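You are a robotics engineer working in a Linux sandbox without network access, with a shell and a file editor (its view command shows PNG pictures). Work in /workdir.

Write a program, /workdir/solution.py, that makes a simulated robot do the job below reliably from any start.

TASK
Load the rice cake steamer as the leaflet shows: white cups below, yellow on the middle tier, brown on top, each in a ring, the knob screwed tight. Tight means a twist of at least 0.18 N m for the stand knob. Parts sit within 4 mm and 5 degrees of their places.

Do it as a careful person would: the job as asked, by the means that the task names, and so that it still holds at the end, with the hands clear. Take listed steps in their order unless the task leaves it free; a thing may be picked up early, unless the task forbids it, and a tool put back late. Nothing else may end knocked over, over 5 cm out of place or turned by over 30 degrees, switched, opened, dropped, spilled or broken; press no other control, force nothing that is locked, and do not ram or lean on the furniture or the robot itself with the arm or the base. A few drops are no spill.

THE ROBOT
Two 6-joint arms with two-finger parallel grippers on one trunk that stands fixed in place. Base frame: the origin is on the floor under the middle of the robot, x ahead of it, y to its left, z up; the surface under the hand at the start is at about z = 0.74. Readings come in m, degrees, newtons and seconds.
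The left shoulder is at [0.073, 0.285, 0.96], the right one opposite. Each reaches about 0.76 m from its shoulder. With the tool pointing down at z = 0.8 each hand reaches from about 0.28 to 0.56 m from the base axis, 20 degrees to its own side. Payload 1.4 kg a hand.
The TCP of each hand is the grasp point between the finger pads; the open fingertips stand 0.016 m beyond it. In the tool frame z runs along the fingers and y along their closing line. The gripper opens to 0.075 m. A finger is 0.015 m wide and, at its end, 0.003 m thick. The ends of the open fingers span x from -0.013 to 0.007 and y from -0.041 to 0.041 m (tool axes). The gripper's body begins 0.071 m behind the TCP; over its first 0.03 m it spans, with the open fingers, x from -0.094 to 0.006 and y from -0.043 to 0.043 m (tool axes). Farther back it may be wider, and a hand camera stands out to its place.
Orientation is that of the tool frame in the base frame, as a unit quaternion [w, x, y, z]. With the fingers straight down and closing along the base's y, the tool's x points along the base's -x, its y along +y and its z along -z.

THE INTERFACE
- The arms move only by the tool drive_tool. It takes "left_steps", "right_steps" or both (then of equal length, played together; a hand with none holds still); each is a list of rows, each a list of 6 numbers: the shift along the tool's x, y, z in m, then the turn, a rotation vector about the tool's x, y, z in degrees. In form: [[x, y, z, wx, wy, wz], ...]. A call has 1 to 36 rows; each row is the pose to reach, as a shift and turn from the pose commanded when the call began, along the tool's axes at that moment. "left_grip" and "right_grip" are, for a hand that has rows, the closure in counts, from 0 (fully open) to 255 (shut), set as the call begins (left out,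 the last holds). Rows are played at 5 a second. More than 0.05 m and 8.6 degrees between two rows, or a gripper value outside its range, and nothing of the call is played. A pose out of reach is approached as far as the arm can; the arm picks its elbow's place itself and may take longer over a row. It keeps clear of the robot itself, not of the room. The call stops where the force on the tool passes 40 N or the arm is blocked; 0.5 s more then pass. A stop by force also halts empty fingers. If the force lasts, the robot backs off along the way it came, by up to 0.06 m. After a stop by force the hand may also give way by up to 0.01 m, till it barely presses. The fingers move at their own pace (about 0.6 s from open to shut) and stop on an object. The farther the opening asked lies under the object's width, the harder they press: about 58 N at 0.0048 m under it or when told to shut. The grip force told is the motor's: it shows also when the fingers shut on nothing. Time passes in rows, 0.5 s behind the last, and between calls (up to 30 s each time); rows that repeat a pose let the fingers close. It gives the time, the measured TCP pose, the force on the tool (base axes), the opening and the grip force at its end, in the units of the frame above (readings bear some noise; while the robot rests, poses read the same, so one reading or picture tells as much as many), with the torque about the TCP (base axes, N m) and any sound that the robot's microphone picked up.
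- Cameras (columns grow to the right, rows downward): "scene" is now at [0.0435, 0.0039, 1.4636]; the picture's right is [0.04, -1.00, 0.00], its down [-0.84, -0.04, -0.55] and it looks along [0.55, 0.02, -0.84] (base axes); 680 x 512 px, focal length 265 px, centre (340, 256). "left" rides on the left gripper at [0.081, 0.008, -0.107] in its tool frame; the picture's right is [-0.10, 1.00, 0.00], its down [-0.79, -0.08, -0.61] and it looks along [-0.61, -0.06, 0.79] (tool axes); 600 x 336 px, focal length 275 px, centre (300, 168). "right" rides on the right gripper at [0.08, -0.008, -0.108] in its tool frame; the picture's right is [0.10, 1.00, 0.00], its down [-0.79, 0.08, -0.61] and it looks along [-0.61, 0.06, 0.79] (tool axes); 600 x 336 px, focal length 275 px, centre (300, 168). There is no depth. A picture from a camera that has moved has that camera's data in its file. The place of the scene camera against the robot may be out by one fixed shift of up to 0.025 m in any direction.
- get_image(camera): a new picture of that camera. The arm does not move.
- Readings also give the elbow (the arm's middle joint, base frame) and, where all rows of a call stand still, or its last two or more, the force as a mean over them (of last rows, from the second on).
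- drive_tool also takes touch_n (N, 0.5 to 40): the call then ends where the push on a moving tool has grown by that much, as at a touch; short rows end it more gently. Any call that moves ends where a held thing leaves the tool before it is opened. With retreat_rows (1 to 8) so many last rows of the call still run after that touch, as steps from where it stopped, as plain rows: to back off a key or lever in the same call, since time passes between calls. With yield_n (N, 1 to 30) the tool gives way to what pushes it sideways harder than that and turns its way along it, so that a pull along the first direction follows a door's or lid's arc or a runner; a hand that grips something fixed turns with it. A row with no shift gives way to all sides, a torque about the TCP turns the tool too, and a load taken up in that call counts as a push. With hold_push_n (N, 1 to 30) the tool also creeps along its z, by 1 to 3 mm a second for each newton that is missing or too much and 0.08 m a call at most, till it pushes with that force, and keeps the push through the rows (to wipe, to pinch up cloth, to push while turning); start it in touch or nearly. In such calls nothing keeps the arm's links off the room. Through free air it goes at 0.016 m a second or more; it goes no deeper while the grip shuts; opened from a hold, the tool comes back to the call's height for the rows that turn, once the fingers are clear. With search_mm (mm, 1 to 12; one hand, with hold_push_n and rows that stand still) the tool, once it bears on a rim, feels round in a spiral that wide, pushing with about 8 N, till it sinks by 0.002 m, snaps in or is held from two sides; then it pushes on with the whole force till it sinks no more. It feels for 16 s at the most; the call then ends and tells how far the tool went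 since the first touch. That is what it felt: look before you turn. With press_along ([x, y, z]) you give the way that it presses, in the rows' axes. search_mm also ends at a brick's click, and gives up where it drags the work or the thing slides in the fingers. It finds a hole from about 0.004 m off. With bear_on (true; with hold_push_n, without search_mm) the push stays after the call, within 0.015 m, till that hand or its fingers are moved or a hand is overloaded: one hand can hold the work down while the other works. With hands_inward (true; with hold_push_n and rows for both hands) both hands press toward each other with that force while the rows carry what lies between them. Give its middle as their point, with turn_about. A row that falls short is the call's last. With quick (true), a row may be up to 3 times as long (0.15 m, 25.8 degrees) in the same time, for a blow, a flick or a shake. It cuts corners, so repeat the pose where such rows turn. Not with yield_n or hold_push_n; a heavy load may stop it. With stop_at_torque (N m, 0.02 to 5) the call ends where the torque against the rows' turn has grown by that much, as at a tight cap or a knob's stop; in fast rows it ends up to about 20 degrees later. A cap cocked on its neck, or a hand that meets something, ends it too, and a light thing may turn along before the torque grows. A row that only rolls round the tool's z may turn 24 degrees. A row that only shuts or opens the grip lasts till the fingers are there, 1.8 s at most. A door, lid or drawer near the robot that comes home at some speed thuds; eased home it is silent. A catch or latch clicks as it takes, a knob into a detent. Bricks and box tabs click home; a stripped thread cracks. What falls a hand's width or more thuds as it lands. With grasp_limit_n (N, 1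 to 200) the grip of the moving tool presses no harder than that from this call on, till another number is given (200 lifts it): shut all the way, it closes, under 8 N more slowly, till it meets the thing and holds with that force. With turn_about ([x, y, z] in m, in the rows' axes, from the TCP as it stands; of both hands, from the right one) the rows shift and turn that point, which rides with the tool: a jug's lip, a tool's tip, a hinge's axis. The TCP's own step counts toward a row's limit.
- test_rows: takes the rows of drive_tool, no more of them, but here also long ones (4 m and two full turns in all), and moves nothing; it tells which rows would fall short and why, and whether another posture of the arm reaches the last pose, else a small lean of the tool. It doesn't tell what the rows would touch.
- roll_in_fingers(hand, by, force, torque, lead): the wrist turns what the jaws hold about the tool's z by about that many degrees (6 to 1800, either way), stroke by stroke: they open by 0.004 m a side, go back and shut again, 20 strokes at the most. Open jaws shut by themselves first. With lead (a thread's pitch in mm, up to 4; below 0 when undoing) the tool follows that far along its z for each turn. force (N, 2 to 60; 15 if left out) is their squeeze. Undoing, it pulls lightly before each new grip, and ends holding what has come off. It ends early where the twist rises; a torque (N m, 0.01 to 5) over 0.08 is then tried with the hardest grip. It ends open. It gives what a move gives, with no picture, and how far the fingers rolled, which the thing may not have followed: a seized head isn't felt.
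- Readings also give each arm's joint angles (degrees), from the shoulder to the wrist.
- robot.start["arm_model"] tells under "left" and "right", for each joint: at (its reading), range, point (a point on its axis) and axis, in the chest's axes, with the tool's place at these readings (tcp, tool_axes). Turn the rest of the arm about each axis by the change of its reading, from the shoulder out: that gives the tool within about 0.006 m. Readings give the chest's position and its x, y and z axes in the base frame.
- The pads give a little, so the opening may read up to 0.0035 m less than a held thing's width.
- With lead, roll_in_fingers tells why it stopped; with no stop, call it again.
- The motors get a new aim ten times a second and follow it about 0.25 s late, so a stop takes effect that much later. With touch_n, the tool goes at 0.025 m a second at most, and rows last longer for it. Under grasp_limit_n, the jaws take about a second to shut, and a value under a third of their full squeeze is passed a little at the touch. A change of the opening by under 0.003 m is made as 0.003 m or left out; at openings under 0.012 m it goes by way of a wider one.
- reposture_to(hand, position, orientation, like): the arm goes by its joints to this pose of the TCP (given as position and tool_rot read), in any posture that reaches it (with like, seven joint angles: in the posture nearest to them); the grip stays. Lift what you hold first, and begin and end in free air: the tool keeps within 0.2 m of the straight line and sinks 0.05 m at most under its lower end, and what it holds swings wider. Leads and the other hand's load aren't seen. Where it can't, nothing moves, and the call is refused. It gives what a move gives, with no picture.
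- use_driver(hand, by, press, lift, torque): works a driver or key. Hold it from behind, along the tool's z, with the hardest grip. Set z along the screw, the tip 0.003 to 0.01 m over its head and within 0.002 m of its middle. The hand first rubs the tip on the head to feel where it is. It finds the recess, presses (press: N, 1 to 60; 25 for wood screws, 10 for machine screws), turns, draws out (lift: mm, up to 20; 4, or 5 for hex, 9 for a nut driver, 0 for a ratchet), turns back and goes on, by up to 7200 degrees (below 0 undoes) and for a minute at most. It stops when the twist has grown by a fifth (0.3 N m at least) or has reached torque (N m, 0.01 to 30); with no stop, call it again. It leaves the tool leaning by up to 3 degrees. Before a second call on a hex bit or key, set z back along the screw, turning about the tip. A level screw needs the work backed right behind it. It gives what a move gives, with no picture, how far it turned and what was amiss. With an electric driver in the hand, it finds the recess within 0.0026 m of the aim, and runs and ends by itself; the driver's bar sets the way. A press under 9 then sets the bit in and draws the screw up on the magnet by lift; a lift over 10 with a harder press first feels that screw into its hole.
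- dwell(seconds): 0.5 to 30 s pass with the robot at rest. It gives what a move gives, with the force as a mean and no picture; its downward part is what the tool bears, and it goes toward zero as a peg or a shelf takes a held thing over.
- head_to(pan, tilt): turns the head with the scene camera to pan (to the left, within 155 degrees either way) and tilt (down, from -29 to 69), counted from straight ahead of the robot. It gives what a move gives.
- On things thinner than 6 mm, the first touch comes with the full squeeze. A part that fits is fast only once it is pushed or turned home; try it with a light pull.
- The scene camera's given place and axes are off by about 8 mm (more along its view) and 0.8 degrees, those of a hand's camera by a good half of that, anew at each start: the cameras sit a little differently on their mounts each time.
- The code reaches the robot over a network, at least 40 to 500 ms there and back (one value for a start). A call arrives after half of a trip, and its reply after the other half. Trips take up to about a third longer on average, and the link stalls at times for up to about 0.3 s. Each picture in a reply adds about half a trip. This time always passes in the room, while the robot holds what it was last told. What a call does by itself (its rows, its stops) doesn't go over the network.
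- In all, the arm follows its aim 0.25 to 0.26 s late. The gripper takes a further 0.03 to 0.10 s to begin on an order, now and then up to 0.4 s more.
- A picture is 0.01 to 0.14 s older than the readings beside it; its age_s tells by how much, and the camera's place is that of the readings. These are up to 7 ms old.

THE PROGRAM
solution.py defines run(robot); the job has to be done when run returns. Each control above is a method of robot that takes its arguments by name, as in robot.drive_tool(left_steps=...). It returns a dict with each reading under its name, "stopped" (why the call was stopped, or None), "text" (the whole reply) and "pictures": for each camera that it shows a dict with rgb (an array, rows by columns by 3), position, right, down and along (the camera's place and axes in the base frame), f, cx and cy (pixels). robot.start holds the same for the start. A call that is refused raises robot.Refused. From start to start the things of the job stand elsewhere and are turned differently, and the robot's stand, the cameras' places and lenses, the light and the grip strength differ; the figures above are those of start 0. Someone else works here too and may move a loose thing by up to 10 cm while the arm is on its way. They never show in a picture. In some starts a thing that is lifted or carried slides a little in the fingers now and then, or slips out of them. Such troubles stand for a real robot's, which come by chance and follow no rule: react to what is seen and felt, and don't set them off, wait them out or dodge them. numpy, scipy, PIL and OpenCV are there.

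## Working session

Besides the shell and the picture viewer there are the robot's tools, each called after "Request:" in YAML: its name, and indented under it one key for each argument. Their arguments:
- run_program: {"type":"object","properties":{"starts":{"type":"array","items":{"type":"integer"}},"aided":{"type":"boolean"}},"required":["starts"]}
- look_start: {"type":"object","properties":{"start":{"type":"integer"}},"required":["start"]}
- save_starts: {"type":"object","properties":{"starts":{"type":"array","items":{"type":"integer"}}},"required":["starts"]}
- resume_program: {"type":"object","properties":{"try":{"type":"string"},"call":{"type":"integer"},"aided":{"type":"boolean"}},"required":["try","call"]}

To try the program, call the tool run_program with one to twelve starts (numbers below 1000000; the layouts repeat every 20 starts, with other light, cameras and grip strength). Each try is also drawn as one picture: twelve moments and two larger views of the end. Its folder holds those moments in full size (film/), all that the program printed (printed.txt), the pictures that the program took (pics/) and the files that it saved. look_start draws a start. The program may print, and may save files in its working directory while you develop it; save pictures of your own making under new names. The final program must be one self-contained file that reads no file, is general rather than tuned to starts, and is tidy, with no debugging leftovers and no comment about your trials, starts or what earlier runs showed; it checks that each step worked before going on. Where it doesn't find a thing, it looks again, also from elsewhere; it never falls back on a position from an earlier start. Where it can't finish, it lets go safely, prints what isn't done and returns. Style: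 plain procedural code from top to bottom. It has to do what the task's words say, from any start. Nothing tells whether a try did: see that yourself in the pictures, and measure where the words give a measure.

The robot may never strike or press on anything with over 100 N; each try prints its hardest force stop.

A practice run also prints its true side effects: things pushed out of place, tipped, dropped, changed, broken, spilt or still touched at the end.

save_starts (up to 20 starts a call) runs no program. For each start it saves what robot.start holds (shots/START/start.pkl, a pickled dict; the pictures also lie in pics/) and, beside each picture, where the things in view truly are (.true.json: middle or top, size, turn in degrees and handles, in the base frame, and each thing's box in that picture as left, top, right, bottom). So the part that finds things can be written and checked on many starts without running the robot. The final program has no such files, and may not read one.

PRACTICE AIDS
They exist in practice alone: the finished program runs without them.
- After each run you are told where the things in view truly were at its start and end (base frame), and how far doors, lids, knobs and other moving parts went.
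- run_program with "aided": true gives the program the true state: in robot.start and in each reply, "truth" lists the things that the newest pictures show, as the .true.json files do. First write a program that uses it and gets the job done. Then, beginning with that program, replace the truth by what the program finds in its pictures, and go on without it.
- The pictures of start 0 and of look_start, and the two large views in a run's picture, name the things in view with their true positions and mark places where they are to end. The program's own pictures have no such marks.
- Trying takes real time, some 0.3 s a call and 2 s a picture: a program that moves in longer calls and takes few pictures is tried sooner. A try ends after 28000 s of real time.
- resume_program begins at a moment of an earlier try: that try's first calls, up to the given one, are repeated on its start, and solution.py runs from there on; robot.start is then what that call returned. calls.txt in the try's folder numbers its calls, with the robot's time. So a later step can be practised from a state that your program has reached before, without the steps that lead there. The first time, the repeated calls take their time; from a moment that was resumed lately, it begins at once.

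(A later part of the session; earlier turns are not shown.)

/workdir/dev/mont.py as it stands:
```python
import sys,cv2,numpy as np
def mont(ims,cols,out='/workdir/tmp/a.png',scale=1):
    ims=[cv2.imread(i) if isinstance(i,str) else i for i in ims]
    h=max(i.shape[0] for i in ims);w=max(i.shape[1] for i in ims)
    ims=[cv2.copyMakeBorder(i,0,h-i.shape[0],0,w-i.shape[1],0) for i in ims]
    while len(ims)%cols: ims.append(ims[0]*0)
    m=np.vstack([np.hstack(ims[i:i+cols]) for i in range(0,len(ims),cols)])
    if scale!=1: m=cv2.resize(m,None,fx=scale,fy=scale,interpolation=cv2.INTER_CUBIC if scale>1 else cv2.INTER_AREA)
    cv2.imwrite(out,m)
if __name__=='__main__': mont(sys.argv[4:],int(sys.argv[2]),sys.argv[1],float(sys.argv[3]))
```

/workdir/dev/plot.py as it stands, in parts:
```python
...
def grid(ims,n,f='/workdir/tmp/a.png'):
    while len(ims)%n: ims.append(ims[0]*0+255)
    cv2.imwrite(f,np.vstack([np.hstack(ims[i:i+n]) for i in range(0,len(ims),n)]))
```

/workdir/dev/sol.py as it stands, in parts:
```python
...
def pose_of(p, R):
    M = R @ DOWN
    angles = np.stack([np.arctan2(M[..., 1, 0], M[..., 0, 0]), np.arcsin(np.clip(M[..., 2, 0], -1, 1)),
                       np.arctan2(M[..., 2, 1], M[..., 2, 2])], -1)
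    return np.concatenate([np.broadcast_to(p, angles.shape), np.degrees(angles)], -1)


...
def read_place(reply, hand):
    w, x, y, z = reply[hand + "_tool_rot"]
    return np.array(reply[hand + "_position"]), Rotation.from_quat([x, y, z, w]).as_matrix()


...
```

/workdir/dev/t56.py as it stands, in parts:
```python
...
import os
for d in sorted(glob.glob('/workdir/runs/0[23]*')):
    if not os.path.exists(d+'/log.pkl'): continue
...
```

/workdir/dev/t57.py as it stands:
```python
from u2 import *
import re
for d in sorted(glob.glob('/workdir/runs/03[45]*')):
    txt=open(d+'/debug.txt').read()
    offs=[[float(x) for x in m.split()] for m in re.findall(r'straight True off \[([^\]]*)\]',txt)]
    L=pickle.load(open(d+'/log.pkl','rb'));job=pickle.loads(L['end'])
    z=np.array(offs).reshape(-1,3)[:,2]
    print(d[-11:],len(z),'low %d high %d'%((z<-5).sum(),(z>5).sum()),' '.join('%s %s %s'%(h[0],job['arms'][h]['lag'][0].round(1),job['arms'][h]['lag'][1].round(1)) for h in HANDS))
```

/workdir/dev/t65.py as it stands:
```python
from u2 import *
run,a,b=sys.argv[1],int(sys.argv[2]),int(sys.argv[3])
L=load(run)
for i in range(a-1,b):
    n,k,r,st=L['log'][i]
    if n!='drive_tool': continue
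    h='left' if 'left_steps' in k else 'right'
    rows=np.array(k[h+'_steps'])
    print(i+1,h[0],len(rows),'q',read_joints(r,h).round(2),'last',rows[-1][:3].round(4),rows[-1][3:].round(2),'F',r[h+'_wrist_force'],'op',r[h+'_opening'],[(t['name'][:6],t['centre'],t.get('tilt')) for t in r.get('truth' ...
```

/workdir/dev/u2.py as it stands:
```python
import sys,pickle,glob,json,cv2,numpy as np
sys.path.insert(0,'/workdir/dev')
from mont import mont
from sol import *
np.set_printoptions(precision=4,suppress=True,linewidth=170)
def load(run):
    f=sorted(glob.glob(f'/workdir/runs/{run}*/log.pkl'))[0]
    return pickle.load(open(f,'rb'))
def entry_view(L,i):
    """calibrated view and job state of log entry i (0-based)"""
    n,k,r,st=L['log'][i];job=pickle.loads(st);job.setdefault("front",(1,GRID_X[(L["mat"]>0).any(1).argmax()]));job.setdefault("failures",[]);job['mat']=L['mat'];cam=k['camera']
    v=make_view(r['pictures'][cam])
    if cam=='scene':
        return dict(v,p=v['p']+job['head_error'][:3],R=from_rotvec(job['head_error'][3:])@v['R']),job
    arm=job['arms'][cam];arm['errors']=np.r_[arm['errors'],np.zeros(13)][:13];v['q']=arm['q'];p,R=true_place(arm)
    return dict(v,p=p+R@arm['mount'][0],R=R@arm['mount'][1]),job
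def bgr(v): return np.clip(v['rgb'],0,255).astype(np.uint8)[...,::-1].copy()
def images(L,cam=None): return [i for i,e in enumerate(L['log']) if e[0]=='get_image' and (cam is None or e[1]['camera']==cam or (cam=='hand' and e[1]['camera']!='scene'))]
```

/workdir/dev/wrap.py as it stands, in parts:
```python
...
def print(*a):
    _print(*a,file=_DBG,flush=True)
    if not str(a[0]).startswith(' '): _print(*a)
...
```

```bash
cd /workdir/dev; sed -i 's/03\[45\]\*/036*/' t57.py; python3 t57.py | cut -c1-200; cat > t68.py <<'E'
# true tilt of the carried thing, call by call, from grip to release
from u2 import *
import os
def carries(d):
    L=pickle.load(open(d+'/log.pkl','rb'));log=L['log'];out=[];cur=None
    for i,(n,k,r,st) in enumerate(log):
        if n!='drive_tool': continue
        h='left' if 'left_steps' in k else 'right'
        if 'grasp_limit_n' in k and k['grasp_limit_n']<100 and (cur is None or i-cur['i']>3):
            cur=dict(i=i,h=h,F=k['grasp_limit_n'],s=[],f=r[h+'_finger_force']);out.append(cur)
        elif cur and (h+'_grip' in k and k[h+'_grip']<250): cur=None
        if cur and h==cur['h']:
            p,R=read_place(r,h);T=[t for t in r.get('truth',[]) if 'cup' in t['name'] or 'knob' in t['name']]
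            t=min(T,key=lambda t:np.linalg.norm(t['centre']-p)) if T else None
            if t and np.linalg.norm(t['centre']-p)<0.04: cur['s'].append((i+1,t['name'][:5],t.get('tilt',0),R.T@(t['centre']-p),r[h+'_opening'],r[h+'_finger_force'],pose_of(p,R)))
            if r['stopped'] and 'left the tool' in r['stopped']: cur['slip']=i+1;cur=None
    return out
if __name__=='__main__':
  for d in sorted(glob.glob('/workdir/runs/%s*'%sys.argv[1])):
    print(os.path.basename(d))
    for c in carries(d):
        s=c['s']
        if not s: continue
        sh=np.array([x[3] for x in s]);sh=(sh-sh[0])*1000
        if max(x[2] for x in s)>5 or 'slip' in c or abs(sh).max()>5:
            print('  ',c['i']+1,c['h'][0],s[0][1],'tilt %.0f'%s[0][6][4],'f %.1f'%c['f'],'rel',(s[0][3]*1000).round(0),'op',s[0][4],'tilts',[x[2] for x in s][:14],'shift',sh[min(3,len(sh)-1)].round(0),'SLIP %d'%c['slip'] if 'slip' in c else '')
E
python3 t68.py 036 | cut -c1-220
```

```text
36_start106 18 low 9 high 8 l [-0.3 -1.5 -1.  -0.6 -0.8 -0.7] [0.7 1.1 0.4 0.8 0.8 0.7] r [-0.4 -1.3 -1.  -0.7 -0.8 -0.6] [0.5 1.1 0.6 0.5 0.8 0.7]
36_start115 25 low 11 high 14 l [-0.5 -1.6 -0.8 -0.7 -0.7 -0.7] [0.7 1.2 0.8 0.4 0.8 0.6] r [-0.5 -1.5 -0.8 -1.  -0.7 -0.5] [0.4 1.2 0.7 0.6 0.8 0.7]
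36_start117 6 low 0 high 2 l [-0.4 -1.6 -1.4 -0.8 -0.8 -0.7] [0.5 1.4 0.7 0.6 0.8 0.7] r [-0.5 -1.5 -1.  -0.9 -0.8 -0.6] [0.4 1.2 0.6 0.6 0.8 0.8]
036_start60 96 low 41 high 2 l [-0.7 -2.1 -0.7 -0.8 -0.8 -0.8] [0.7 0.7 0.7 0.9 0.9 1. ] r [-0.5 -1.6 -1.1 -0.7 -0.7 -0.6] [0.3 1.3 0.7 0.6 0.7 0.7]
036_start70 4 low 1 high 2 l [-0.3 -1.5 -0.9 -0.6 -0.8 -0.6] [0.5 1.2 0.6 0.4 0.9 0.6] r [-0.5 -1.3 -1.  -0.6 -0.8 -0.7] [0.6 1.3 0.6 0.6 0.8 0.6]
036_start78 5 low 1 high 3 l [-0.3 -1.4 -1.1 -0.7 -0.7 -0.7] [0.6 1.2 0.5 0.9 0.6 0.7] r [-0.6 -1.7 -0.9 -0.9 -0.9 -0.6] [0.3 1.  0.7 0.6 0.8 0.7]
036_start80 8 low 2 high 6 l [-0.3 -1.4 -1.1 -0.8 -0.9 -0.6] [0.5 1.2 0.8 0.8 0.9 0.7] r [-0.4 -1.5 -0.9 -0.8 -0.7 -0.7] [0.3 1.2 0.7 0.5 0.8 0.7]
036_start81 17 low 11 high 5 l [-0.3 -1.3 -1.1 -0.9 -0.8 -0.7] [0.5 1.2 0.7 0.6 1.1 0.8] r [-0.6 -1.3 -1.3 -0.8 -0.8 -0.6] [0.4 1.3 0.6 0.6 0.8 0.7]
036_start82 0 low 0 high 0 l [-0.4 -1.5 -0.9 -0.7 -0.8 -0.6] [0.4 1.2 0.6 0.7 0.9 0.7] r [-0.6 -1.5 -0.9 -0.6 -0.7 -0.6] [0.5 1.2 0.6 0.6 0.8 0.6]
036_start83 31 low 2 high 21 l [-0.5 -1.5 -1.  -0.8 -0.6 -0.6] [0.3 1.3 0.8 0.7 0.8 0.7] r [-0.6 -1.3 -0.8 -0.8 -0.8 -0.4] [0.5 0.9 0.8 0.8 0.6 1. ]
036_start87 0 low 0 high 0 l [-0.3 -1.6 -1.  -0.6 -0.8 -0.8] [0.4 1.2 0.6 0.5 0.8 0.8] r [-0.4 -1.6 -1.  -0.7 -0.8 -0.7] [0.4 1.3 0.6 0.6 0.8 0.7]
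036_start90 3 low 0 high 3 l [-0.4 -1.5 -0.9 -0.5 -0.9 -0.6] [0.6 1.1 0.7 0.6 0.8 0.6] r [-0.6 -1.3 -1.1 -0.5 -0.8 -0.5] [0.4 1.3 0.7 0.5 0.9 0.7]
036_start106
   50 l white tilt 22 f 10.7 rel [-7. -8. 12.] op 0.0458 tilts [0, 0, 0, 3, 1] shift [ 6.  3. -6.] 
   76 l white tilt 21 f 11.7 rel [-4. -5.  9.] op 0.0464 tilts [0, 0, 1, 2, 1] shift [ 5.  4. -2.] 
   101 l white tilt 32 f 11.2 rel [ 4. -7.  3.] op 0.0454 tilts [0, 0, 1, 2, 1] shift [-3.  6. -0.] 
   204 l yello tilt 32 f 11.7 rel [ 3. -9.  6.] op 0.0461 tilts [0, 0, 1, 4, 2, 3, 1] shift [ 1.  4. -6.] 
   247 l yello tilt 22 f 11.7 rel [-2. -7.  6.] op 0.0458 tilts [0, 0, 1, 1, 1, 1, 1] shift [ 4.  7. -3.] 
   286 l yello tilt 22 f 11.2 rel [-0. -7.  8.] op 0.0458 tilts [0, 0, 1, 3, 3, 2] shift [ 3.  2. -2.] 
   333 l yello tilt 17 f 12.3 rel [-1. -7.  7.] op 0.0453 tilts [0, 0, 0, 2, 1, 1] shift [ 1.  7. -3.] 
   388 l brown tilt 27 f 7.5 rel [-4. -7.  8.] op 0.0458 tilts [0, 0, 0, 1, 1] shift [ 6.  7. -4.] 
   409 l brown tilt 32 f 10.8 rel [ -2. -10.   9.] op 0.0461 tilts [0, 0, 0, 1, 0, 1, 0, 1, 2] shift [ 4.  9. -5.] 
   431 l brown tilt 11 f 11.1 rel [-6. -6. 11.] op 0.0458 tilts [0, 0, 0, 1, 1, 1, 0, 2] shift [ 7.  1. -1.] 
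036_start115
   80 r white tilt 29 f 10.9 rel [-1.  3. -1.] op 0.0462 tilts [0, 0, 1, 1, 2, 2] shift [-4. 10.  6.] 
   104 r white tilt 19 f 10.9 rel [-0.  1.  2.] op 0.0462 tilts [0, 0, 1, 1, 1] shift [-7. 11.  4.] 
   120 l white tilt -1 f 10.5 rel [ 3. -6. 17.] op 0.0462 tilts [0, 0, 1, 0, 3, 1, 1, 2, 1, 2, 0] shift [-13.   2.  -3.] 
   150 r white tilt 18 f 10.1 rel [4. 4. 3.] op 0.0462 tilts [0, 0, 1, 1, 1] shift [-10.   9.   3.] 
   165 l white tilt -4 f 10.6 rel [-4.  2. 12.] op 0.0456 tilts [0, 0, 0, 6, 5, 5, 6, 5, 4] shift [-7. -4. -1.] 
   224 r yello tilt 14 f 11.3 rel [-1.  5.  8.] op 0.0465 tilts [0, 1, 1, 3, 2, 2, 1] shift [-0. 11.  3.] 
   246 r yello tilt 13 f 10.8 rel [-1. -2.  5.] op 0.0462 tilts [0, 1, 1, 1, 2, 2] shift [-7. 17.  4.] 
   263 l yello tilt 26 f 10.9 rel [ 4.  1. 15.] op 0.0465 tilts [0, 0, 1, 8, 112, 112, 102, 102, 101] shift [ 0. -4.  0.] 
   293 r yello tilt 32 f 11.2 rel [3. 1. 0.] op 0.0462 tilts [0, 0, 0, 8, 7, 6, 5, 5, 6, 5, 6, 6, 6, 17] shift [ 7. 11. -4.] 
   332 l yello tilt 26 f 10.9 rel [ 4.  1. 13.] op 0.0462 tilts [0, 0, 1, 3, 4, 4, 3, 4, 13, 14, 5, 4, 4, 4] shift [ 3. -3. -5.] 
   370 l yello tilt 26 f 9.3 rel [ 6.  1. 12.] op 0.0459 tilts [0, 0, 0, 2, 2, 3, 3, 2, 3, 19, 20, 21, 21, 20] shift [ 3. -2. -5.] 
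   418 l yello tilt 8 f 6.8 rel [-18.  -2.   1.] op 0.0456 tilts [79, 79, 32, 32, 33] shift [ 1.  0. -8.] 
   437 l yello tilt 23 f 6.5 rel [ 5. -5. 10.] op 0.0468 tilts [0, 0, 0, 0, 44, 44, 25, 25, 25] shift [-0.  6.  2.] 
   464 l yello tilt 23 f 10.8 rel [ 4. -6. 11.] op 0.0465 tilts [0, 0, 1, 0, 2, 1, 1, 1] shift [-2.  8.  4.] 
   489 r yello tilt 24 f 11.3 rel [-3. -2.  2.] op 0.0465 tilts [0, 0, 0, 2, 3, 3, 4, 4, 4, 5, 6, 7, 3, 4] shift [-5. 14.  7.] 
   569 r yello tilt 31 f 10.5 rel [ 9. 18. -1.] op 0.0462 tilts [0, 1, 0, 2, 0, 0, 0, 1, 1, 2] shift [-9. -5.  9.] 
   599 r yello tilt 30 f 10.5 rel [-4. 12.  0.] op 0.0462 tilts [0, 0, 1, 6, 20, 27, 27, 26, 26] shift [-13.  -3. -11.] 
   639 l yello tilt 21 f 11.4 rel [ 7. -3. 12.] op 0.0459 tilts [0, 0, 1, 2, 2, 2, 2, 7] shift [-0.  0. -2.] 
   661 l yello tilt 25 f 10.6 rel [ 9. -4. 11.] op 0.0462 tilts [1, 1, 2, 2, 3] shift [-5.  6.  4.] 
036_start117
   77 l white tilt 40 f 11.0 rel [23.  9. 12.] op 0.0454 tilts [0, 0, 2, 1, 2, 2, 1, 4, 5, 3] shift [-10.  -8.  -4.] 
   146 l white tilt 2 f 11.8 rel [ 1.  7. 14.] op 0.0457 tilts [0, 0, 1, 1, 1, 0, 0, 1, 0, 2] shift [-12.  -7.  -1.] 
   237 l yello tilt 39 f 10.6 rel [19.  8. 14.] op 0.046 tilts [0, 0, 1, 3, 3, 1] shift [-6. -6. -3.] 
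   275 l yello tilt 22 f 10.9 rel [ 1.  8. 20.] op 0.0464 tilts [0, 0] shift [ 2. -0.  1.] SLIP 277
   335 l yello tilt 25 f 10.6 rel [ 6. 10. 10.] op 0.0454 tilts [0, 0, 4, 2, 1, 2, 2, 2] shift [ 1. -7. -1.] 
036_start60
   81 r white tilt -22 f 7.0 rel [-13.   0.   4.] op 0.0456 tilts [0, 0, 1, 2, 2, 0] shift [ 1.  7. 17.] 
   107 r white tilt 36 f 6.4 rel [ 6. -2. 12.] op 0.0467 tilts [0, 0] shift [1. 1. 0.] SLIP 109
   172 r white tilt 33 f 8.6 rel [-15.  -4.  13.] op 0.046 tilts [79, 79, 20, 20, 19] shift [ -5.   5. -13.] 
   273 l white tilt -19 f 7.4 rel [-1.  5.  7.] op 0.045 tilts [0, 0, 1, 8, 8, 8, 8, 8, 8, 8, 21, 21, 1, 1] shift [-19.  -2.  -3.] 
   395 l white tilt -19 f 6.9 rel [-1.  5.  5.] op 0.0448 tilts [0, 0, 1, 8, 7, 7, 7, 7, 6, 6, 1, 1, 2] shift [-19.  -2.  -1.] 
   471 l white tilt 2 f 12.2 rel [9. 7. 3.] op 0.046 tilts [76, 76, 26, 26, 27] shift [ 6.  6. 10.] 
   515 l white tilt -6 f 6.8 rel [7. 7. 3.] op 0.0454 tilts [79, 79, 23, 24, 24] shift [3. 4. 7.] 
   553 l white tilt 48 f 6.7 rel [18.  4. 22.] op 0.0464 tilts [0, 1, 6, 6, 5, 4, 8, 8, 5, 6, 5, 0, 0, 1] shift [ 4. -2. -9.] 
036_start70
   73 l white tilt 5 f 11.2 rel [ 9. 17. 19.] op 0.0459 tilts [0, 0, 0, 0, 3, 3, 3, 3, 1] shift [-27. -17.  -2.] 
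   96 r white tilt -16 f 7.0 rel [-10.  -3.   7.] op 0.0462 tilts [0, 0, 1, 1, 1, 2] shift [-11.   1.   5.] 
   126 r white tilt 39 f 6.8 rel [10. -6. 20.] op 0.0466 tilts [0, 0, 1, 3, 3, 3, 2] shift [ 6. -7. -4.] 
   149 r white tilt 9 f 7.6 rel [-0. -6.  6.] op 0.0455 tilts [0, 0, 2, 1, 1] shift [ 4. -9. -1.] 
   165 l white tilt 10 f 6.9 rel [11. 17. 19.] op 0.0462 tilts [0, 0, 0, 2, 1, 2, 2, 2] shift [-18.  -5.  -2.] 
   223 r yello tilt 24 f 6.0 rel [ 4.  2. 18.] op 0.0466 tilts [0, 0, 0, 3, 1] shift [  5. -18.   3.] 
   245 l yello tilt 41 f 6.6 rel [30. 19. 19.] op 0.0459 tilts [0, 0, 2, 2, 2, 1] shift [-11. -11.  -4.] 
   267 r yello tilt 40 f 6.9 rel [12.  1. 17.] op 0.0462 tilts [0, 0, 0, 1, 2, 0] shift [ 7. -3. -9.] 
   286 r yello tilt 19 f 7.3 rel [ 4. -3. 17.] op 0.0466 tilts [0, 0, 1, 0, 0] shift [ 8. -6. -2.] 
   308 l yello tilt 8 f 8.6 rel [21.  5. 17.] op 0.0451 tilts [0, 0, 0, 1, 4, 4, 4, 4, 2] shift [-31.   3.  -2.] 
   366 l brown tilt 20 f 7.0 rel [21. 20. 23.] op 0.0462 tilts [0, 0, 0, 0, 2, 1] shift [-17. -10.  -1.] 
   386 r brown tilt 19 f 6.6 rel [ 3.  3. 18.] op 0.0466 tilts [0, 0, 0, 3, 2] shift [  5. -15.   2.] 
   405 r brown tilt 39 f 6.9 rel [13.  9. 18.] op 0.0462 tilts [0, 0, 1, 0, 2, 1] shift [  6. -12.  -7.] 
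   428 r brown tilt 30 f 12.1 rel [12. -3. 16.] op 0.0466 tilts [20, 20, 1, 0, 1] shift [2. 5. 3.] 
   449 r brown tilt 39 f 7.6 rel [11. -1. 19.] op 0.0466 tilts [0, 0, 1, 2, 1] shift [ -9. -17.  10.] 
   475 l stand tilt 19 f 11.5 rel [ 6. 11. 13.] op 0.0292 tilts [0, 1, 1, 4, 5, 6, 41] shift [ 0. -3.  3.] 
036_start78
   49 r white tilt -12 f 6.7 rel [-9.  1. 12.] op 0.0456 tilts [0, 0, 1, 0, 2, 2, 2, 2, 2, 2, 3, 2, 0] shift [-1. -6.  1.] 
   144 l white tilt 7 f 6.8 rel [ 1.  4. 15.] op 0.0456 tilts [0, 0, 1, 0, 1, 0, 0] shift [-4. -1. -2.] 
   225 l yello tilt 38 f 9.7 rel [15.  4. 14.] op 0.046 tilts [0, 0, 1, 3, 1] shift [-5. -3. -3.] 
   247 r yello tilt 34 f 7.3 rel [ 5. -2.  3.] op 0.046 tilts [0, 0, 1, 1, 1, 1, 1, 1] shift [-0. -1.  5.] 
   289 l yello tilt 7 f 6.3 rel [ 6. -1. 17.] op 0.0464 tilts [0] shift [0. 0. 0.] SLIP 290
   303 l yello tilt 7 f 12.0 rel [ 4.  1. 16.] op 0.0464 tilts [0, 0, 0, 0, 1, 1, 0, 1, 1, 1] shift [-11.   1.  -1.] 
   326 l yello tilt 4 f 6.9 rel [-2.  3.  9.] op 0.0449 tilts [9, 9, 9, 4, 3, 3, 3, 4, 3, 2] shift [ 2.  3. -0.] 
   400 l brown tilt 17 f 7.3 rel [ 6.  5. 20.] op 0.0468 tilts [0, 0, 0, 1, 1, 1] shift [-6. -3. -2.] 
   423 r brown tilt 14 f 6.8 rel [ 3. -1. 12.] op 0.046 tilts [0, 0, 1, 2, 2, 1, 1, 1] shift [-0.  3.  2.] 
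   448 r brown tilt 34 f 6.4 rel [ 7. -1.  6.] op 0.046 tilts [0, 0, 2, 3, 3, 2, 3, 2, 2, 2, 3, 2, 2, 2] shift [7. 3. 2.] 
   488 r brown tilt 38 f 6.8 rel [ 4. -2.  6.] op 0.046 tilts [0, 1, 2, 3, 1, 1, 1, 1, 2] shift [-3.  1.  3.] 
   519 l stand tilt 16 f 16.1 rel [-0.  4.  9.] op 0.0289 tilts [0, 0, 0, 5, 5, 5, 5, 3, 2, 4, 5, 6, 5, 4] shift [ 1. -1.  2.] 
036_start80
   77 r white tilt -22 f 7.2 rel [-11.   1.   7.] op 0.0464 tilts [0, 1, 1, 0, 2, 2, 2, 2, 0] shift [ 0.  5. 17.] 
   140 l white tilt -27 f 7.4 rel [-13.   4.   5.] op 0.046 tilts [0, 0, 0, 2, 2, 2, 2, 1] shift [-7. -0.  8.] 
   204 r yello tilt -33 f 11.3 rel [-11.   2.  21.] op 0.046 tilts [0, 0, 1, 1, 2, 2, 2] shift [ -2.  -2. -16.] 
   254 r yello tilt 36 f 5.0 rel [ 6. -2. 12.] op 0.0467 tilts [0, 0, 1, 2, 0] shift [ 4. -5.  5.] 
   309 l yello tilt 46 f 10.3 rel [25. 23. 18.] op 0.046 tilts [0, 0, 1, 1, 0] shift [ -7. -20.  -4.] 
   375 l brown tilt 41 f 12.0 rel [24. 25. 15.] op 0.0456 tilts [0, 1, 1, 2, 2, 2, 2, 1] shift [ -4. -11.   3.] 
   418 r brown tilt 15 f 7.0 rel [-1.  3. 14.] op 0.0464 tilts [0, 0, 1, 2, 2, 3, 2, 1] shift [ 5. -2.  3.] 
   442 l brown tilt 31 f 6.0 rel [11. 19. 22.] op 0.0467 tilts [0, 0, 1, 3, 1] shift [ 3. -6.  2.] 
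   471 l stand tilt 35 f 9.6 rel [10. 22. 14.] op 0.0293 tilts [0, 0, 0, 2, 13, 47] shift [-1. -7.  5.] 
036_start81
   53 l white tilt 16 f 10.9 rel [ -9. -12.  15.] op 0.0462 tilts [0, 0, 0, 2, 2, 2] shift [ 6.  9. -5.] 
   73 l white tilt 16 f 9.4 rel [-8. -9. 11.] op 0.0464 tilts [0, 0, 1, 1, 2, 2, 2, 2, 2, 2, 2, 2, 2, 2] shift [11. 11. -2.] 
   128 l white tilt 2 f 9.0 rel [-12.  -8.  15.] op 0.0461 tilts [0, 0, 0, 1, 3, 2, 1, 2, 2, 2, 2, 0] shift [12.  9. -4.] 
   172 l white tilt 2 f 10.5 rel [-9. -8. 16.] op 0.0464 tilts [0, 1] shift [-1. -1.  0.] SLIP 174
   232 l white tilt 4 f 6.8 rel [-10.   4.  13.] op 0.0461 tilts [9, 8, 9, 4, 3] shift [-1. -1.  3.] 
   289 l yello tilt 22 f 5.9 rel [-2. -6. 13.] op 0.0467 tilts [0] shift [0. 0. 0.] SLIP 290
   304 l yello tilt 32 f 11.7 rel [-4. -6. 12.] op 0.0466 tilts [0, 0, 0, 0, 2] shift [ 3.  4. -9.] 
   326 l yello tilt 21 f 5.5 rel [ -1. -11.  10.] op 0.0466 tilts [0, 0, 0, 1, 2, 2, 8, 2] shift [-1.  8. -1.] 
   371 l yello tilt 17 f 10.5 rel [-8. -9. 13.] op 0.0464 tilts [0] shift [0. 0. 0.] SLIP 372
   385 l yello tilt 18 f 10.1 rel [-9. -1. 15.] op 0.0464 tilts [0, 0, 1, 1, 1, 1] shift [15.  1. -5.] 
   408 r yello tilt 6 f 10.4 rel [-1.  0. 12.] op 0.0461 tilts [0, 0, 1, 2, 2] shift [ 0. -6.  1.] 
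   424 l yello tilt -8 f 11.3 rel [-17.  -5.  16.] op 0.0457 tilts [0, 0, 1, 2, 2, 1, 2, 2, 0] shift [ 5.  9. -6.] 
   486 l brown tilt 21 f 10.3 rel [ -5. -11.  12.] op 0.0467 tilts [0, 0, 0, 1, 2] shift [ 7.  7. -4.] 
   504 l brown tilt 27 f 11.9 rel [ -8. -13.  14.] op 0.0461 tilts [0, 1, 2, 1, 1, 2, 1, 3] shift [ 6. 10. -6.] 
   568 l brown tilt 7 f 8.7 rel [ -7. -11.  12.] op 0.0461 tilts [0, 0, 0, 3, 3, 2, 0] shift [ 3.  9. -3.] 
   591 l stand tilt 16 f 10.9 rel [-5. -0.  2.] op 0.0291 tilts [0, 0, 0, 4, 4, 4, 4, 0, 24, 30, 11, 11, 15] shift [ 1. -4.  1.] 
036_start82
   49 r white tilt 9 f 12.2 rel [ 0. -3. 13.] op 0.0457 tilts [0, 0, 4, 2, 1, 1, 2, 1] shift [17. -4.  0.] 
   72 r white tilt 9 f 9.1 rel [ 1. -8. 17.] op 0.0464 tilts [0, 0, 1, 1, 1] shift [-6. -7.  2.] 
   121 r white tilt -1 f 11.1 rel [-2. -6. 13.] op 0.0462 tilts [0] shift [0. 0. 0.] SLIP 122
036_start83
   119 l white tilt -4 f 6.4 rel [-1. -2. 14.] op 0.0459 tilts [0, 0, 1, 1, 0, 0, 0, 1, 1, 0, 2] shift [-9.  4. -2.] 
   169 l white tilt -15 f 11.5 rel [-5. -2. 18.] op 0.0462 tilts [0, 0, 2, 2, 2, 2, 1, 2, 2, 0] shift [-8.  3. -4.] 
   242 r yello tilt 19 f 4.6 rel [ 1.  0. 15.] op 0.0464 tilts [0] shift [0. 0. 0.] SLIP 243
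   375 l yello tilt 26 f 10.9 rel [14.  8. 21.] op 0.0456 tilts [0, 1, 5, 6, 5, 2, 2, 1, 3, 4, 3, 1, 4, 1] shift [ 1. -2.  1.] 
   447 l yello tilt -9 f 11.4 rel [-1.  1. 16.] op 0.0462 tilts [0, 1, 6, 5, 2, 4, 2, 3, 2, 1] shift [-9.  0. -5.] 
   520 l brown tilt 32 f 9.8 rel [12.  8. 15.] op 0.0459 tilts [0] shift [0. 0. 0.] SLIP 521
   609 l brown tilt 31 f 7.3 rel [ 3.  5. 14.] op 0.0459 tilts [0, 0, 1, 2, 3, 3, 1] shift [ 6.  1. -1.] 
036_start87
   52 l white tilt 9 f 11.9 rel [ 8. -1. 18.] op 0.0464 tilts [0, 1, 1, 1, 2, 3, 2, 0] shift [-14.   1.  -2.] 
   75 l white tilt 7 f 10.5 rel [ 1.  8. 15.] op 0.0461 tilts [0, 0, 0, 3, 2, 2, 2, 1] shift [ 4. -6. -3.] 
   122 l white tilt 6 f 10.4 rel [-0.  7. 14.] op 0.0461 tilts [0, 0, 0, 2, 2, 2] shift [-2. -4. -2.] 
   232 l yello tilt 7 f 11.0 rel [ 1.  5. 15.] op 0.0464 tilts [0, 0, 1, 1, 2] shift [ 1. -4. -4.] 
   252 r yello tilt 35 f 10.3 rel [ 4. -1. 11.] op 0.0461 tilts [0, 0, 1, 1, 0] shift [6. 4. 3.] 
   286 l yello tilt 8 f 10.3 rel [ 4.  3. 16.] op 0.0461 tilts [0, 0, 0, 0, 4, 4, 2] shift [-5. -2.  1.] 
   336 l brown tilt 7 f 10.4 rel [ 2.  9. 18.] op 0.0461 tilts [0, 0, 1, 2, 2, 1] shift [-6. -6. -1.] 
   393 l brown tilt 22 f 9.7 rel [13.  8. 21.] op 0.0464 tilts [0, 0, 0, 3, 1] shift [-5. -7. -5.] 
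036_start90
   55 r white tilt -11 f 7.3 rel [-7. -2.  9.] op 0.046 tilts [0, 0, 1, 1, 2, 1, 1, 1, 1] shift [13. 16. 17.] 
   84 l white tilt 20 f 5.1 rel [18. 17. 22.] op 0.0467 tilts [0, 1, 2, 0, 0, 1, 1, 0] shift [-8. -3.  1.] 
   109 r white tilt 38 f 6.7 rel [12.  1. 17.] op 0.0464 tilts [0, 0, 0, 1, 1, 1, 1, 1, 1] shift [  5. -16.  -1.] 
   135 r white tilt 15 f 6.5 rel [ 3. -5. 18.] op 0.0467 tilts [0, 0, 1, 1, 1] shift [ 2. -8. -1.] 
   152 l white tilt 10 f 7.3 rel [12. 16. 20.] op 0.0464 tilts [0, 0, 0, 1, 2, 1, 2, 1, 2] shift [-20.  -5.  -3.] 
   214 r yello tilt 23 f 7.1 rel [ 5.  0. 19.] op 0.0467 tilts [0, 0, 1, 2, 3, 2, 2, 1] shift [  4. -15.   0.] 
   260 r yello tilt 34 f 6.9 rel [11. -3. 17.] op 0.0464 tilts [0, 0, 1, 0, 1] shift [ 9. -1. -7.] 
   280 r yello tilt 19 f 9.4 rel [ 5.  3. 16.] op 0.0464 tilts [0, 0, 1, 1, 2] shift [  8. -12.  -2.] 
   308 l yello tilt 4 f 6.7 rel [ 16. -15.  24.] op 0.0467 tilts [0, 0, 1, 0, 0, 2, 0] shift [-29.  19.  -3.] 
   366 l brown tilt 25 f 7.1 rel [23. 18. 23.] op 0.0467 tilts [0, 0, 1, 2, 1] shift [-9. -6.  0.] 
   386 r brown tilt 19 f 7.1 rel [ 2.  4. 16.] op 0.0464 tilts [0, 0, 0, 0, 1, 0, 0] shift [  5. -19.   3.] 
   406 r brown tilt 39 f 6.9 rel [14.  8. 19.] op 0.0464 tilts [0, 0, 1, 0, 0, 0, 0, 1] shift [  2. -22.   1.] 
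   428 r brown tilt 30 f 6.1 rel [15. -2. 16.] op 0.0467 tilts [20, 20, 1, 1, 0] shift [2. 2. 2.] 
   447 r brown tilt 34 f 6.8 rel [12. -0. 18.] op 0.0464 tilts [0, 0, 1, 1, 2] shift [ 4. -8. -5.] 
   464 l brown tilt -11 f 7.6 rel [ 10. -14.  30.] op 0.0464 tilts [0, 0, 1, 0, 0, 2, 1, 2, 2, 1, 1, 1, 1] shift [-26.  17. -13.] 
   496 l stand tilt 20 f 11.7 rel [ 5. 11. 12.] op 0.0293 tilts [0, 1, 0, 5, 5, 4, 5, 5, 1, 28, 33, 17, 17, 17] shift [ 0. -2.  4.] 
```

```bash
cd /workdir/dev; sed -i "s#runs/0\[23\]\*#runs/036*#" t56.py; python3 t56.py 2>&1 | cut -c1-230; cd ..; for s in 83 106; do echo "=== $s"; grep -v 'trim True\|sink\|see_top True\|check_ring True\|see_again  True\|stops so far' runs/036_start$s/debug.txt | cut -c1-170 | tail -48; done
```

```text
036_start117 277 left yellow F 8 grip call 275 t since grip 2.4..4.9 row 6  / 24 
    from [ 0.403  0.014  0.829 14.057 21.948 -1.916] to [  0.443  -0.001   0.884 -11.501  22.352  -1.007] open 0.0464 0.0274 0.0 
    cup [0.406, 0.022, 0.808] 0 -> [[([0.403, 0.059, 0.771], 79)], [([0.403, 0.059, 0.771], 79)]] []
036_start60 109 right white  F 8 grip call 107 t since grip 2.2..4.9 row 7  / 17 
    from [ 0.594 -0.306  0.823 -1.023 36.061 -3.525] to [ 0.56  -0.184  0.834 17.95  35.843 -3.169] open 0.0465 0.0277 0.1 
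    cup [0.596, -0.308, 0.809] 0 -> [[([0.56, -0.179, 0.77], 79)], [([0.56, -0.179, 0.77], 79)]] []
036_start78 290 left yellow F 8 grip call 289 t since grip 0.0..2.5 row 8  / 8 
    from [   0.356   -0.03     0.782 -109.557    6.741    0.998] to [   0.36    -0.03     0.83  -109.409    6.876    1.177] open 0.0464 0.0304 0.1 
    cup [0.357, -0.026, 0.764] 0 -> [[([0.34, -0.021, 0.764], 0)], [([0.34, -0.021, 0.764], 0)]] []
036_start78 356 left steame F 200 grip call 354 t since grip 2.2..4.6 row 8  / 21 
    from [ 0.368  0.391  0.832 14.778 16.422 -0.277] to [ 0.435  0.244  0.95  -7.385 18.472 -0.31 ] open 0.0211 0.0 40.8 
    cup [0.372, 0.389, 0.818] 0 -> [[([0.43, 0.3, 0.771], 0)], [([0.43, 0.3, 0.771], 0)]] ['heard: thud']
036_start81 174 left white  F 8 grip call 172 t since grip 2.2..5.5 row 13 / 13 
    from [  0.405   0.059   0.822 -50.647   1.34   -2.028] to [  0.496   0.167   0.838 -91.936   4.456  -4.467] open 0.0464 0.0393 0.1 
    cup [0.405, 0.045, 0.806] 1 -> [[([0.499, 0.157, 0.788], 9)], [([0.499, 0.157, 0.788], 9)]] []
036_start81 290 left yellow F 8 grip call 289 t since grip 0.0..2.7 row 8  / 8 
    from [  0.511  -0.022   0.775 -49.863  21.559  -2.084] to [  0.514  -0.022   0.827 -49.668  22.234  -1.935] open 0.0467 0.0277 0.1 
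    cup [0.51, -0.032, 0.764] 0 -> [[([0.5, -0.04, 0.764], 0)], [([0.5, -0.04, 0.764], 0)]] []
036_start81 372 left yellow F 8 grip call 371 t since grip 0.0..2.1 row 8  / 8 
    from [  0.407   0.06    0.774 -50.507  16.783  -1.63 ] to [  0.412   0.06    0.824 -50.584  17.564  -1.379] open 0.0464 0.036 0.1 
    cup [0.407, 0.045, 0.764] 0 -> [[([0.41, 0.043, 0.764], 0)], [([0.41, 0.043, 0.764], 0)]] []
036_start82 122 right white  F 8 grip call 121 t since grip 0.0..2.7 row 8  / 8 
    from [ 0.226 -0.244  0.777 31.568 -0.894 -1.057] to [ 0.227 -0.244  0.824 31.568 -0.894 -1.057] open 0.0462 0.0326 0.0 
    cup [0.231, -0.248, 0.764] 0 -> [[([0.217, -0.213, 0.771], 79)], [([0.217, -0.213, 0.771], 79)]] []
036_start83 243 right yellow F 8 grip call 242 t since grip 0.0..2.7 row 8  / 8 
    from [ 0.561 -0.342  0.778 -4.734 18.698  1.942] to [ 0.561 -0.344  0.823 -4.839 18.926  1.853] open 0.0464 0.0365 0.0 
    cup [0.565, -0.342, 0.764] 0 -> [[([0.568, -0.331, 0.764], 0)], [([0.568, -0.331, 0.764], 0)]] []
036_start83 521 left brown  F 8 grip call 520 t since grip 0.0..2.7 row 8  / 8 
    from [  0.382  -0.182   0.783 -53.133  32.412  -2.561] to [  0.387  -0.185   0.837 -53.039  33.529  -2.436] open 0.0459 0.034 0.0 
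    cup [0.386, -0.176, 0.764] 0 -> [[([0.346, -0.125, 0.764], 180)], [([0.346, -0.125, 0.764], 180)]] []
=== 83
  [581] plan_move right brown [ 0.496 -0.093  0.777] take [63. 30.] leave [31. 30.] ring None (0.2s)
  [598] set_down [ 0.408 -0.024  0.75 ] [31. 30.  0.] lean 1
  [598] any_grip left [ 0.335 -0.181  0.773] lean 66 -> [  6.   6. -11.] -0.29 (0.0s)
  [598] any_grip right [ 0.335 -0.181  0.773] lean 66 -> [  1. -29.  13.] -0.09 (0.0s)
  [598] any_grip left [ 0.335 -0.181  0.773] lean 66 -> [-175.  -26.    6.] 0.56 (0.0s)
  [598] any_grip right [ 0.335 -0.181  0.773] lean 66 -> [ 0. 21.  0.] 0.43 (0.0s)
  [598] any_grip left [ 0.344 -0.131  0.772] lean 27 -> [ 41. -20. -13.] -0.50 (0.0s)
  [598] any_grip right [ 0.344 -0.131  0.772] lean 27 -> [ 41. -20. -13.] -0.50 (0.0s)
  [598] plan_move left brown [ 0.408 -0.024  0.778] take [24. 30.] leave [-30.  30.] ring 0 (0.1s)
  [613] see_again held True 0.57 [ 3.7 -2.4 -2. ] lean 2.2
  [619] straight True off [ 2.7 -2.5 12.8] room 19.9 (0.0s)
  [621] any_grip left [ 0.335 -0.181  0.773] lean 66 -> [  6.   6. -11.] -0.29 (0.0s)
  [621] any_grip right [ 0.335 -0.181  0.773] lean 66 -> [  1. -29.  13.] -0.09 (0.0s)
  [621] any_grip left [ 0.335 -0.181  0.773] lean 66 -> [-175.  -26.    6.] 0.56 (0.0s)
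  [621] any_grip right [ 0.335 -0.181  0.773] lean 66 -> [ 0. 21.  0.] 0.43 (0.0s)
  [621] any_grip left [ 0.344 -0.131  0.772] lean 27 -> [ 41. -20. -13.] -0.50 (0.0s)
  [621] any_grip right [ 0.344 -0.131  0.772] lean 27 -> [ 41. -20. -13.] -0.50 (0.0s)
  [621] plan_move None (0.0s)
  [624] notice fresh [(None, array([0.336, 0.231]))] missing [] (2.8s)
  [624] survey True n=2 missing [] (2.9s)
  [624] any_grip left [ 0.335 -0.181  0.773] lean 66 -> [-175.  -26.    6.] 0.56 (0.0s)
  [624] any_grip right [ 0.335 -0.181  0.773] lean 66 -> [ 0. 21.  0.] 0.43 (0.0s)
  [629] see_again  False 0.18 [ 1.1  5.3 -0.3] lean 70.5
  [629] take FAILED (1.4s)
  [633] notice fresh [(None, array([0.336, 0.231]))] missing ['brown'] (2.5s)
  [636] notice fresh [('white', array([ 0.342, -0.13 ]))] missing ['brown'] (0.7s)
  [639] find_fallen 0.42 [ 0.34  -0.176  0.763] dir 179 lean 88 (0.7s)
  [639] survey True n=3 missing [] (5.6s)
  [639] any_grip left [ 0.326 -0.176  0.764] lean 88 -> [ 0.  8. -7.] -0.24 (0.0s)
  [639] any_grip right [ 0.326 -0.176  0.764] lean 88 -> [  5. -26.  13.] -0.10 (0.0s)
  [639] any_grip left [ 0.326 -0.176  0.764] lean 88 -> [180. -28.   1.] 0.14 (0.0s)
  [639] any_grip right [ 0.326 -0.176  0.764] lean 88 -> [-1. 13. -1.] 0.13 (0.0s)
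  [639] any_grip left [ 0.342 -0.13   0.773] lean 21 -> [ 29. -21. -13.] -0.57 (0.0s)
  [639] any_grip right [ 0.342 -0.13   0.773] lean 21 -> [ 29. -21. -13.] -0.57 (0.0s)
  [639] plan_move None (0.0s)
  [641] notice fresh [(None, array([0.336, 0.231]))] missing [] (2.5s)
  [641] survey True n=2 missing [] (2.6s)
  [641] any_grip left [ 0.326 -0.176  0.764] lean 88 -> [180. -28.   1.] 0.14 (0.0s)
  [641] any_grip right [ 0.326 -0.176  0.764] lean 88 -> [-1. 13. -1.] 0.13 (0.0s)
  [646] see_again  False 0.37 [4.5 0.9 0.1] lean 84.3
  [646] find_fallen 0.42 [ 0.345 -0.083  0.772] dir -180 lean 84 (0.7s)
  [646] take FAILED (1.2s)
  [650] notice fresh [(None, array([0.334, 0.229]))] missing ['brown'] (2.5s)
  [656] notice fresh [('white', array([ 0.342, -0.131]))] missing ['brown'] (0.9s)
  [742] survey False n=2 missing ['brown'] (55.3s)
  [742] plan_move None (0.0s)
  [742] fill_rings False (84.9s)
Not done: the brown cups, the knob
=== 106
  [421] straight True off [ 1.4  0.8 -6.9] room 12.7 (0.0s)
  [423] plan_move left brown [0.429 0.059 0.778] take [-33.  15.] leave [13. 15.] ring 2 (0.1s)
  [435] see_again held True 0.60 [ 0.6 -0.1 -1. ] lean 1.7
  [436] straight True off [ 0.9 -2.   5.9] room 15.2 (0.0s)
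  [444] plan_move left brown [0.631 0.044 0.778] take [-9. 40.] leave [-9. 40.] ring 1 (0.0s)
  [452] take FAILED (1.4s)
  [455] notice fresh [(None, array([0.336, 0.217]))] missing [] (2.8s)
  [455] survey True n=2 missing [] (3.4s)
  [455] plan_move left brown [0.636 0.044 0.778] take [-9. 40.] leave [-38.  40.] ring None (1.5s)
  [460] straight True off [-13.2   7.9 -31.4] room 1.3 (0.0s)
  [460] take FAILED (0.5s)
  [460] plan_move left brown [0.639 0.043 0.777] take [-16.  40.] leave [-38.  40.] ring None (1.4s)
  [471] take FAILED (1.1s)
  [474] notice fresh [(None, array([0.336, 0.217]))] missing [] (2.9s)
  [474] survey True n=2 missing [] (3.3s)
  [474] plan_move left brown [0.636 0.044 0.778] take [-9. 40.] leave [-38.  40.] ring None (1.5s)
  [480] straight True off [-13.5   7.5 -30.2] room -0.8 (0.0s)
  [480] take FAILED (0.7s)
  [480] plan_move left brown [0.639 0.044 0.777] take [-16.  40.] leave [-38.  40.] ring None (1.4s)
  [495] take FAILED (1.2s)
  [498] notice fresh [(None, array([0.336, 0.217]))] missing [] (2.7s)
  [498] survey True n=2 missing [] (3.0s)
  [498] plan_move left brown [0.636 0.044 0.778] take [-9. 40.] leave [-38.  40.] ring None (1.5s)
  [503] straight True off [ -9.9   6.7 -22.4] room -0.4 (0.0s)
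  [503] take FAILED (0.6s)
  [503] plan_move left brown [0.639 0.043 0.778] take [-16.  40.] leave [-38.  40.] ring None (1.5s)
  [510] take FAILED (1.1s)
  [513] notice fresh [(None, array([0.336, 0.217]))] missing [] (2.7s)
  [513] survey True n=2 missing [] (3.2s)
  [513] plan_move left brown [0.634 0.045 0.778] take [-9. 40.] leave [-38.  40.] ring None (1.4s)
  [518] straight True off [ -1.   -0.8 -14.8] room -1.1 (0.0s)
  [518] take FAILED (0.7s)
  [518] plan_move left brown [0.638 0.045 0.777] take [-16.  40.] leave [-38.  40.] ring None (1.5s)
  [525] take FAILED (1.1s)
  [528] notice fresh [(None, array([0.336, 0.217]))] missing [] (2.6s)
  [528] survey True n=2 missing [] (3.0s)
  [528] plan_move left brown [0.636 0.044 0.778] take [-9. 40.] leave [-38.  40.] ring None (1.4s)
  [533] straight True off [-10.    5.9 -24. ] room 0.0 (0.0s)
  [533] take FAILED (0.7s)
  [533] plan_move left brown [0.639 0.043 0.777] take [-16.  40.] leave [-38.  40.] ring None (1.4s)
  [541] take FAILED (1.1s)
  [544] notice fresh [(None, array([0.336, 0.217]))] missing [] (2.6s)
  [544] survey True n=2 missing [] (3.2s)
  [544] plan_move left brown [0.636 0.044 0.778] take [-9. 40.] leave [-38.  40.] ring None (1.5s)
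  [549] straight True off [ -7.2   6.1 -21. ] room -4.9 (0.0s)
  [549] take FAILED (0.5s)
  [549] fill_rings False (49.0s)
Not done: the brown cups, the knob
```

```bash
cd /workdir; awk -F'[][]' '$2>=444 && $2<=472' runs/036_start106/debug.txt | cut -c1-170; cd dev; python3 t65.py 036_start106 445 472 | cut -c1-250; cat > t69.py <<'E'
from u2 import *
from plot import grid
L=load(sys.argv[1]);ims=[]
for c in map(int,sys.argv[2:]):
    while L['log'][c-1][0]!='get_image': c+=1
    v,job=entry_view(L,c-1);im=bgr(v)
    if im.shape[0]>400: im=cv2.resize(im[40:420],(600,336))
    cv2.putText(im,'%d'%c,(5,15),0,0.5,(0,255,255));ims.append(im)
grid(ims,3)
E
python3 t69.py 036_start106 446 449 456 462 465 468
```

```text
  [444] see_top True [ 0.9 -1.4  0.2] -0.0
  [444] check_ring True 0.65 [-1.3  1.2 -1.8] lean 1.9 (0.1s)
  [444] plan_move left brown [0.631 0.044 0.778] take [-9. 40.] leave [-9. 40.] ring 1 (0.0s)
  [447] see_again  True 0.75 [ 0.5 -0.1 -0.3] lean 0.8
  [451] see_again  True 0.56 [ 1.9  0.  -1.6] lean 0.1
  [452] take FAILED (1.4s)
  [455] see_top True [-2.   1.5 -0.7] 0.0
  [455] notice fresh [(None, array([0.336, 0.217]))] missing [] (2.8s)
  [455] survey True n=2 missing [] (3.4s)
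  [455] plan_move left brown [0.636 0.044 0.778] take [-9. 40.] leave [-38.  40.] ring None (1.5s)
  [459] see_again  True 0.77 [ 0.4 -0.1 -0.3] lean 0.7
  [460] straight True off [-13.2   7.9 -31.4] room 1.3 (0.0s)
  [460] take FAILED (0.5s)
  [460] plan_move left brown [0.639 0.043 0.777] take [-16.  40.] leave [-38.  40.] ring None (1.4s)
  [467] see_again  True 0.79 [ 0.4 -0.2 -0.3] lean 0.8
  [470] see_again  True 0.57 [-0.4  1.7  0.1] lean 0.8
  [471] take FAILED (1.1s)
445 l 21 q [-24.74  70.87  36.49  37.5    8.89  14.7 ] last [-0.0709 -0.1364  0.1121] [ 10.6  -28.32  20.36] F [-5.1, 2.5, 0.5] op 0.0678 [('brown ', [0.636, 0.047, 0.764], 0)]
448 l 8 q [-24.43  77.62  32.82  34.51   8.99  14.6 ] last [0.0229 0.0009 0.0392] [ 0.02 -0.06 -0.03] F [-4.4, 1.6, 0.6] op 0.0678 [('brown ', [0.636, 0.047, 0.764], 0)]
452 l 7 q [-24.34  75.52  30.91  38.3    8.99  14.4 ] last [-0.0427 -0.0011 -0.0477] [ 0.45 -1.81 -0.39] F [0.2, -0.2, -1.9] op 0.0678 [('brown ', [0.636, 0.047, 0.764], 0)]
453 l 36 q [24.95 15.25 92.5  64.86 -0.22  5.91] last [ 0.1798  0.3305 -0.3245] [-14.21  29.92 -34.94] F [1.9, 1.1, 0.8] op 0.0678 []
454 l 15 q [ 78.55  -3.21 105.99  80.91  -0.84   3.91] last [ 0.1787  0.1737 -0.0619] [ -1.71   8.95 -52.37] F [1.2, 1.5, 0.3] op 0.0678 []
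456 l 18 q [-10.96  30.83  73.34  62.13  -3.88  -4.4 ] last [ 0.2207 -0.4069  0.0771] [ 10.34 -10.13  99.07] F [-3.2, 1.1, -0.1] op 0.0678 [('yellow', [0.518, 0.232, 0.827], 0), ('blue p', [0.481, 0.207, 0.745], 0)]
457 l 29 q [-24.63  73.88  30.09  41.7    8.89  14.7 ] last [-0.1572 -0.092   0.1864] [ -6.54 -21.54  -9.27] F [-2.7, 1.3, 1.0] op 0.0678 [('brown ', [0.636, 0.047, 0.764], 0)]
460 l 14 q [-24.58  74.49  30.2   45.3    8.91  14.7 ] last [ 0.0221  0.0048 -0.0034] [-1.08  5.26  1.29] F [-3.1, 1.2, 0.5] op 0.0678 [('brown ', [0.636, 0.047, 0.764], 0)]
461 l 6 q [-23.52  73.47  30.59  39.1    3.3    8.  ] last [-0.0531 -0.011  -0.0245] [ 7.93 -9.38  5.66] F [1.7, -1.6, -0.8] op 0.0678 [('brown ', [0.636, 0.047, 0.764], 0)]
468 l 11 q [-23.5   75.65  37.91  30.28   3.5    8.  ] last [0.0719 0.0069 0.0602] [-1.97  4.68 -0.26] F [-1.3, 1.4, 1.3] op 0.0678 [('brown ', [0.636, 0.047, 0.764], 0)]
471 l 9 q [-23.44  72.07  34.49  36.7    3.49   8.  ] last [-0.0611 -0.0025 -0.0663] [ 0.81 -3.78 -0.29] F [0.3, 0.6, -2.0] op 0.0678 [('brown ', [0.636, 0.047, 0.764], 0)]
472 l 36 q [ 66.42  -0.43 103.9   78.54  -0.48   4.3 ] last [ 0.3597  0.295  -0.4976] [-28.    31.65 -81.67] F [1.0, 0.8, 0.0] op 0.0678 []
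```

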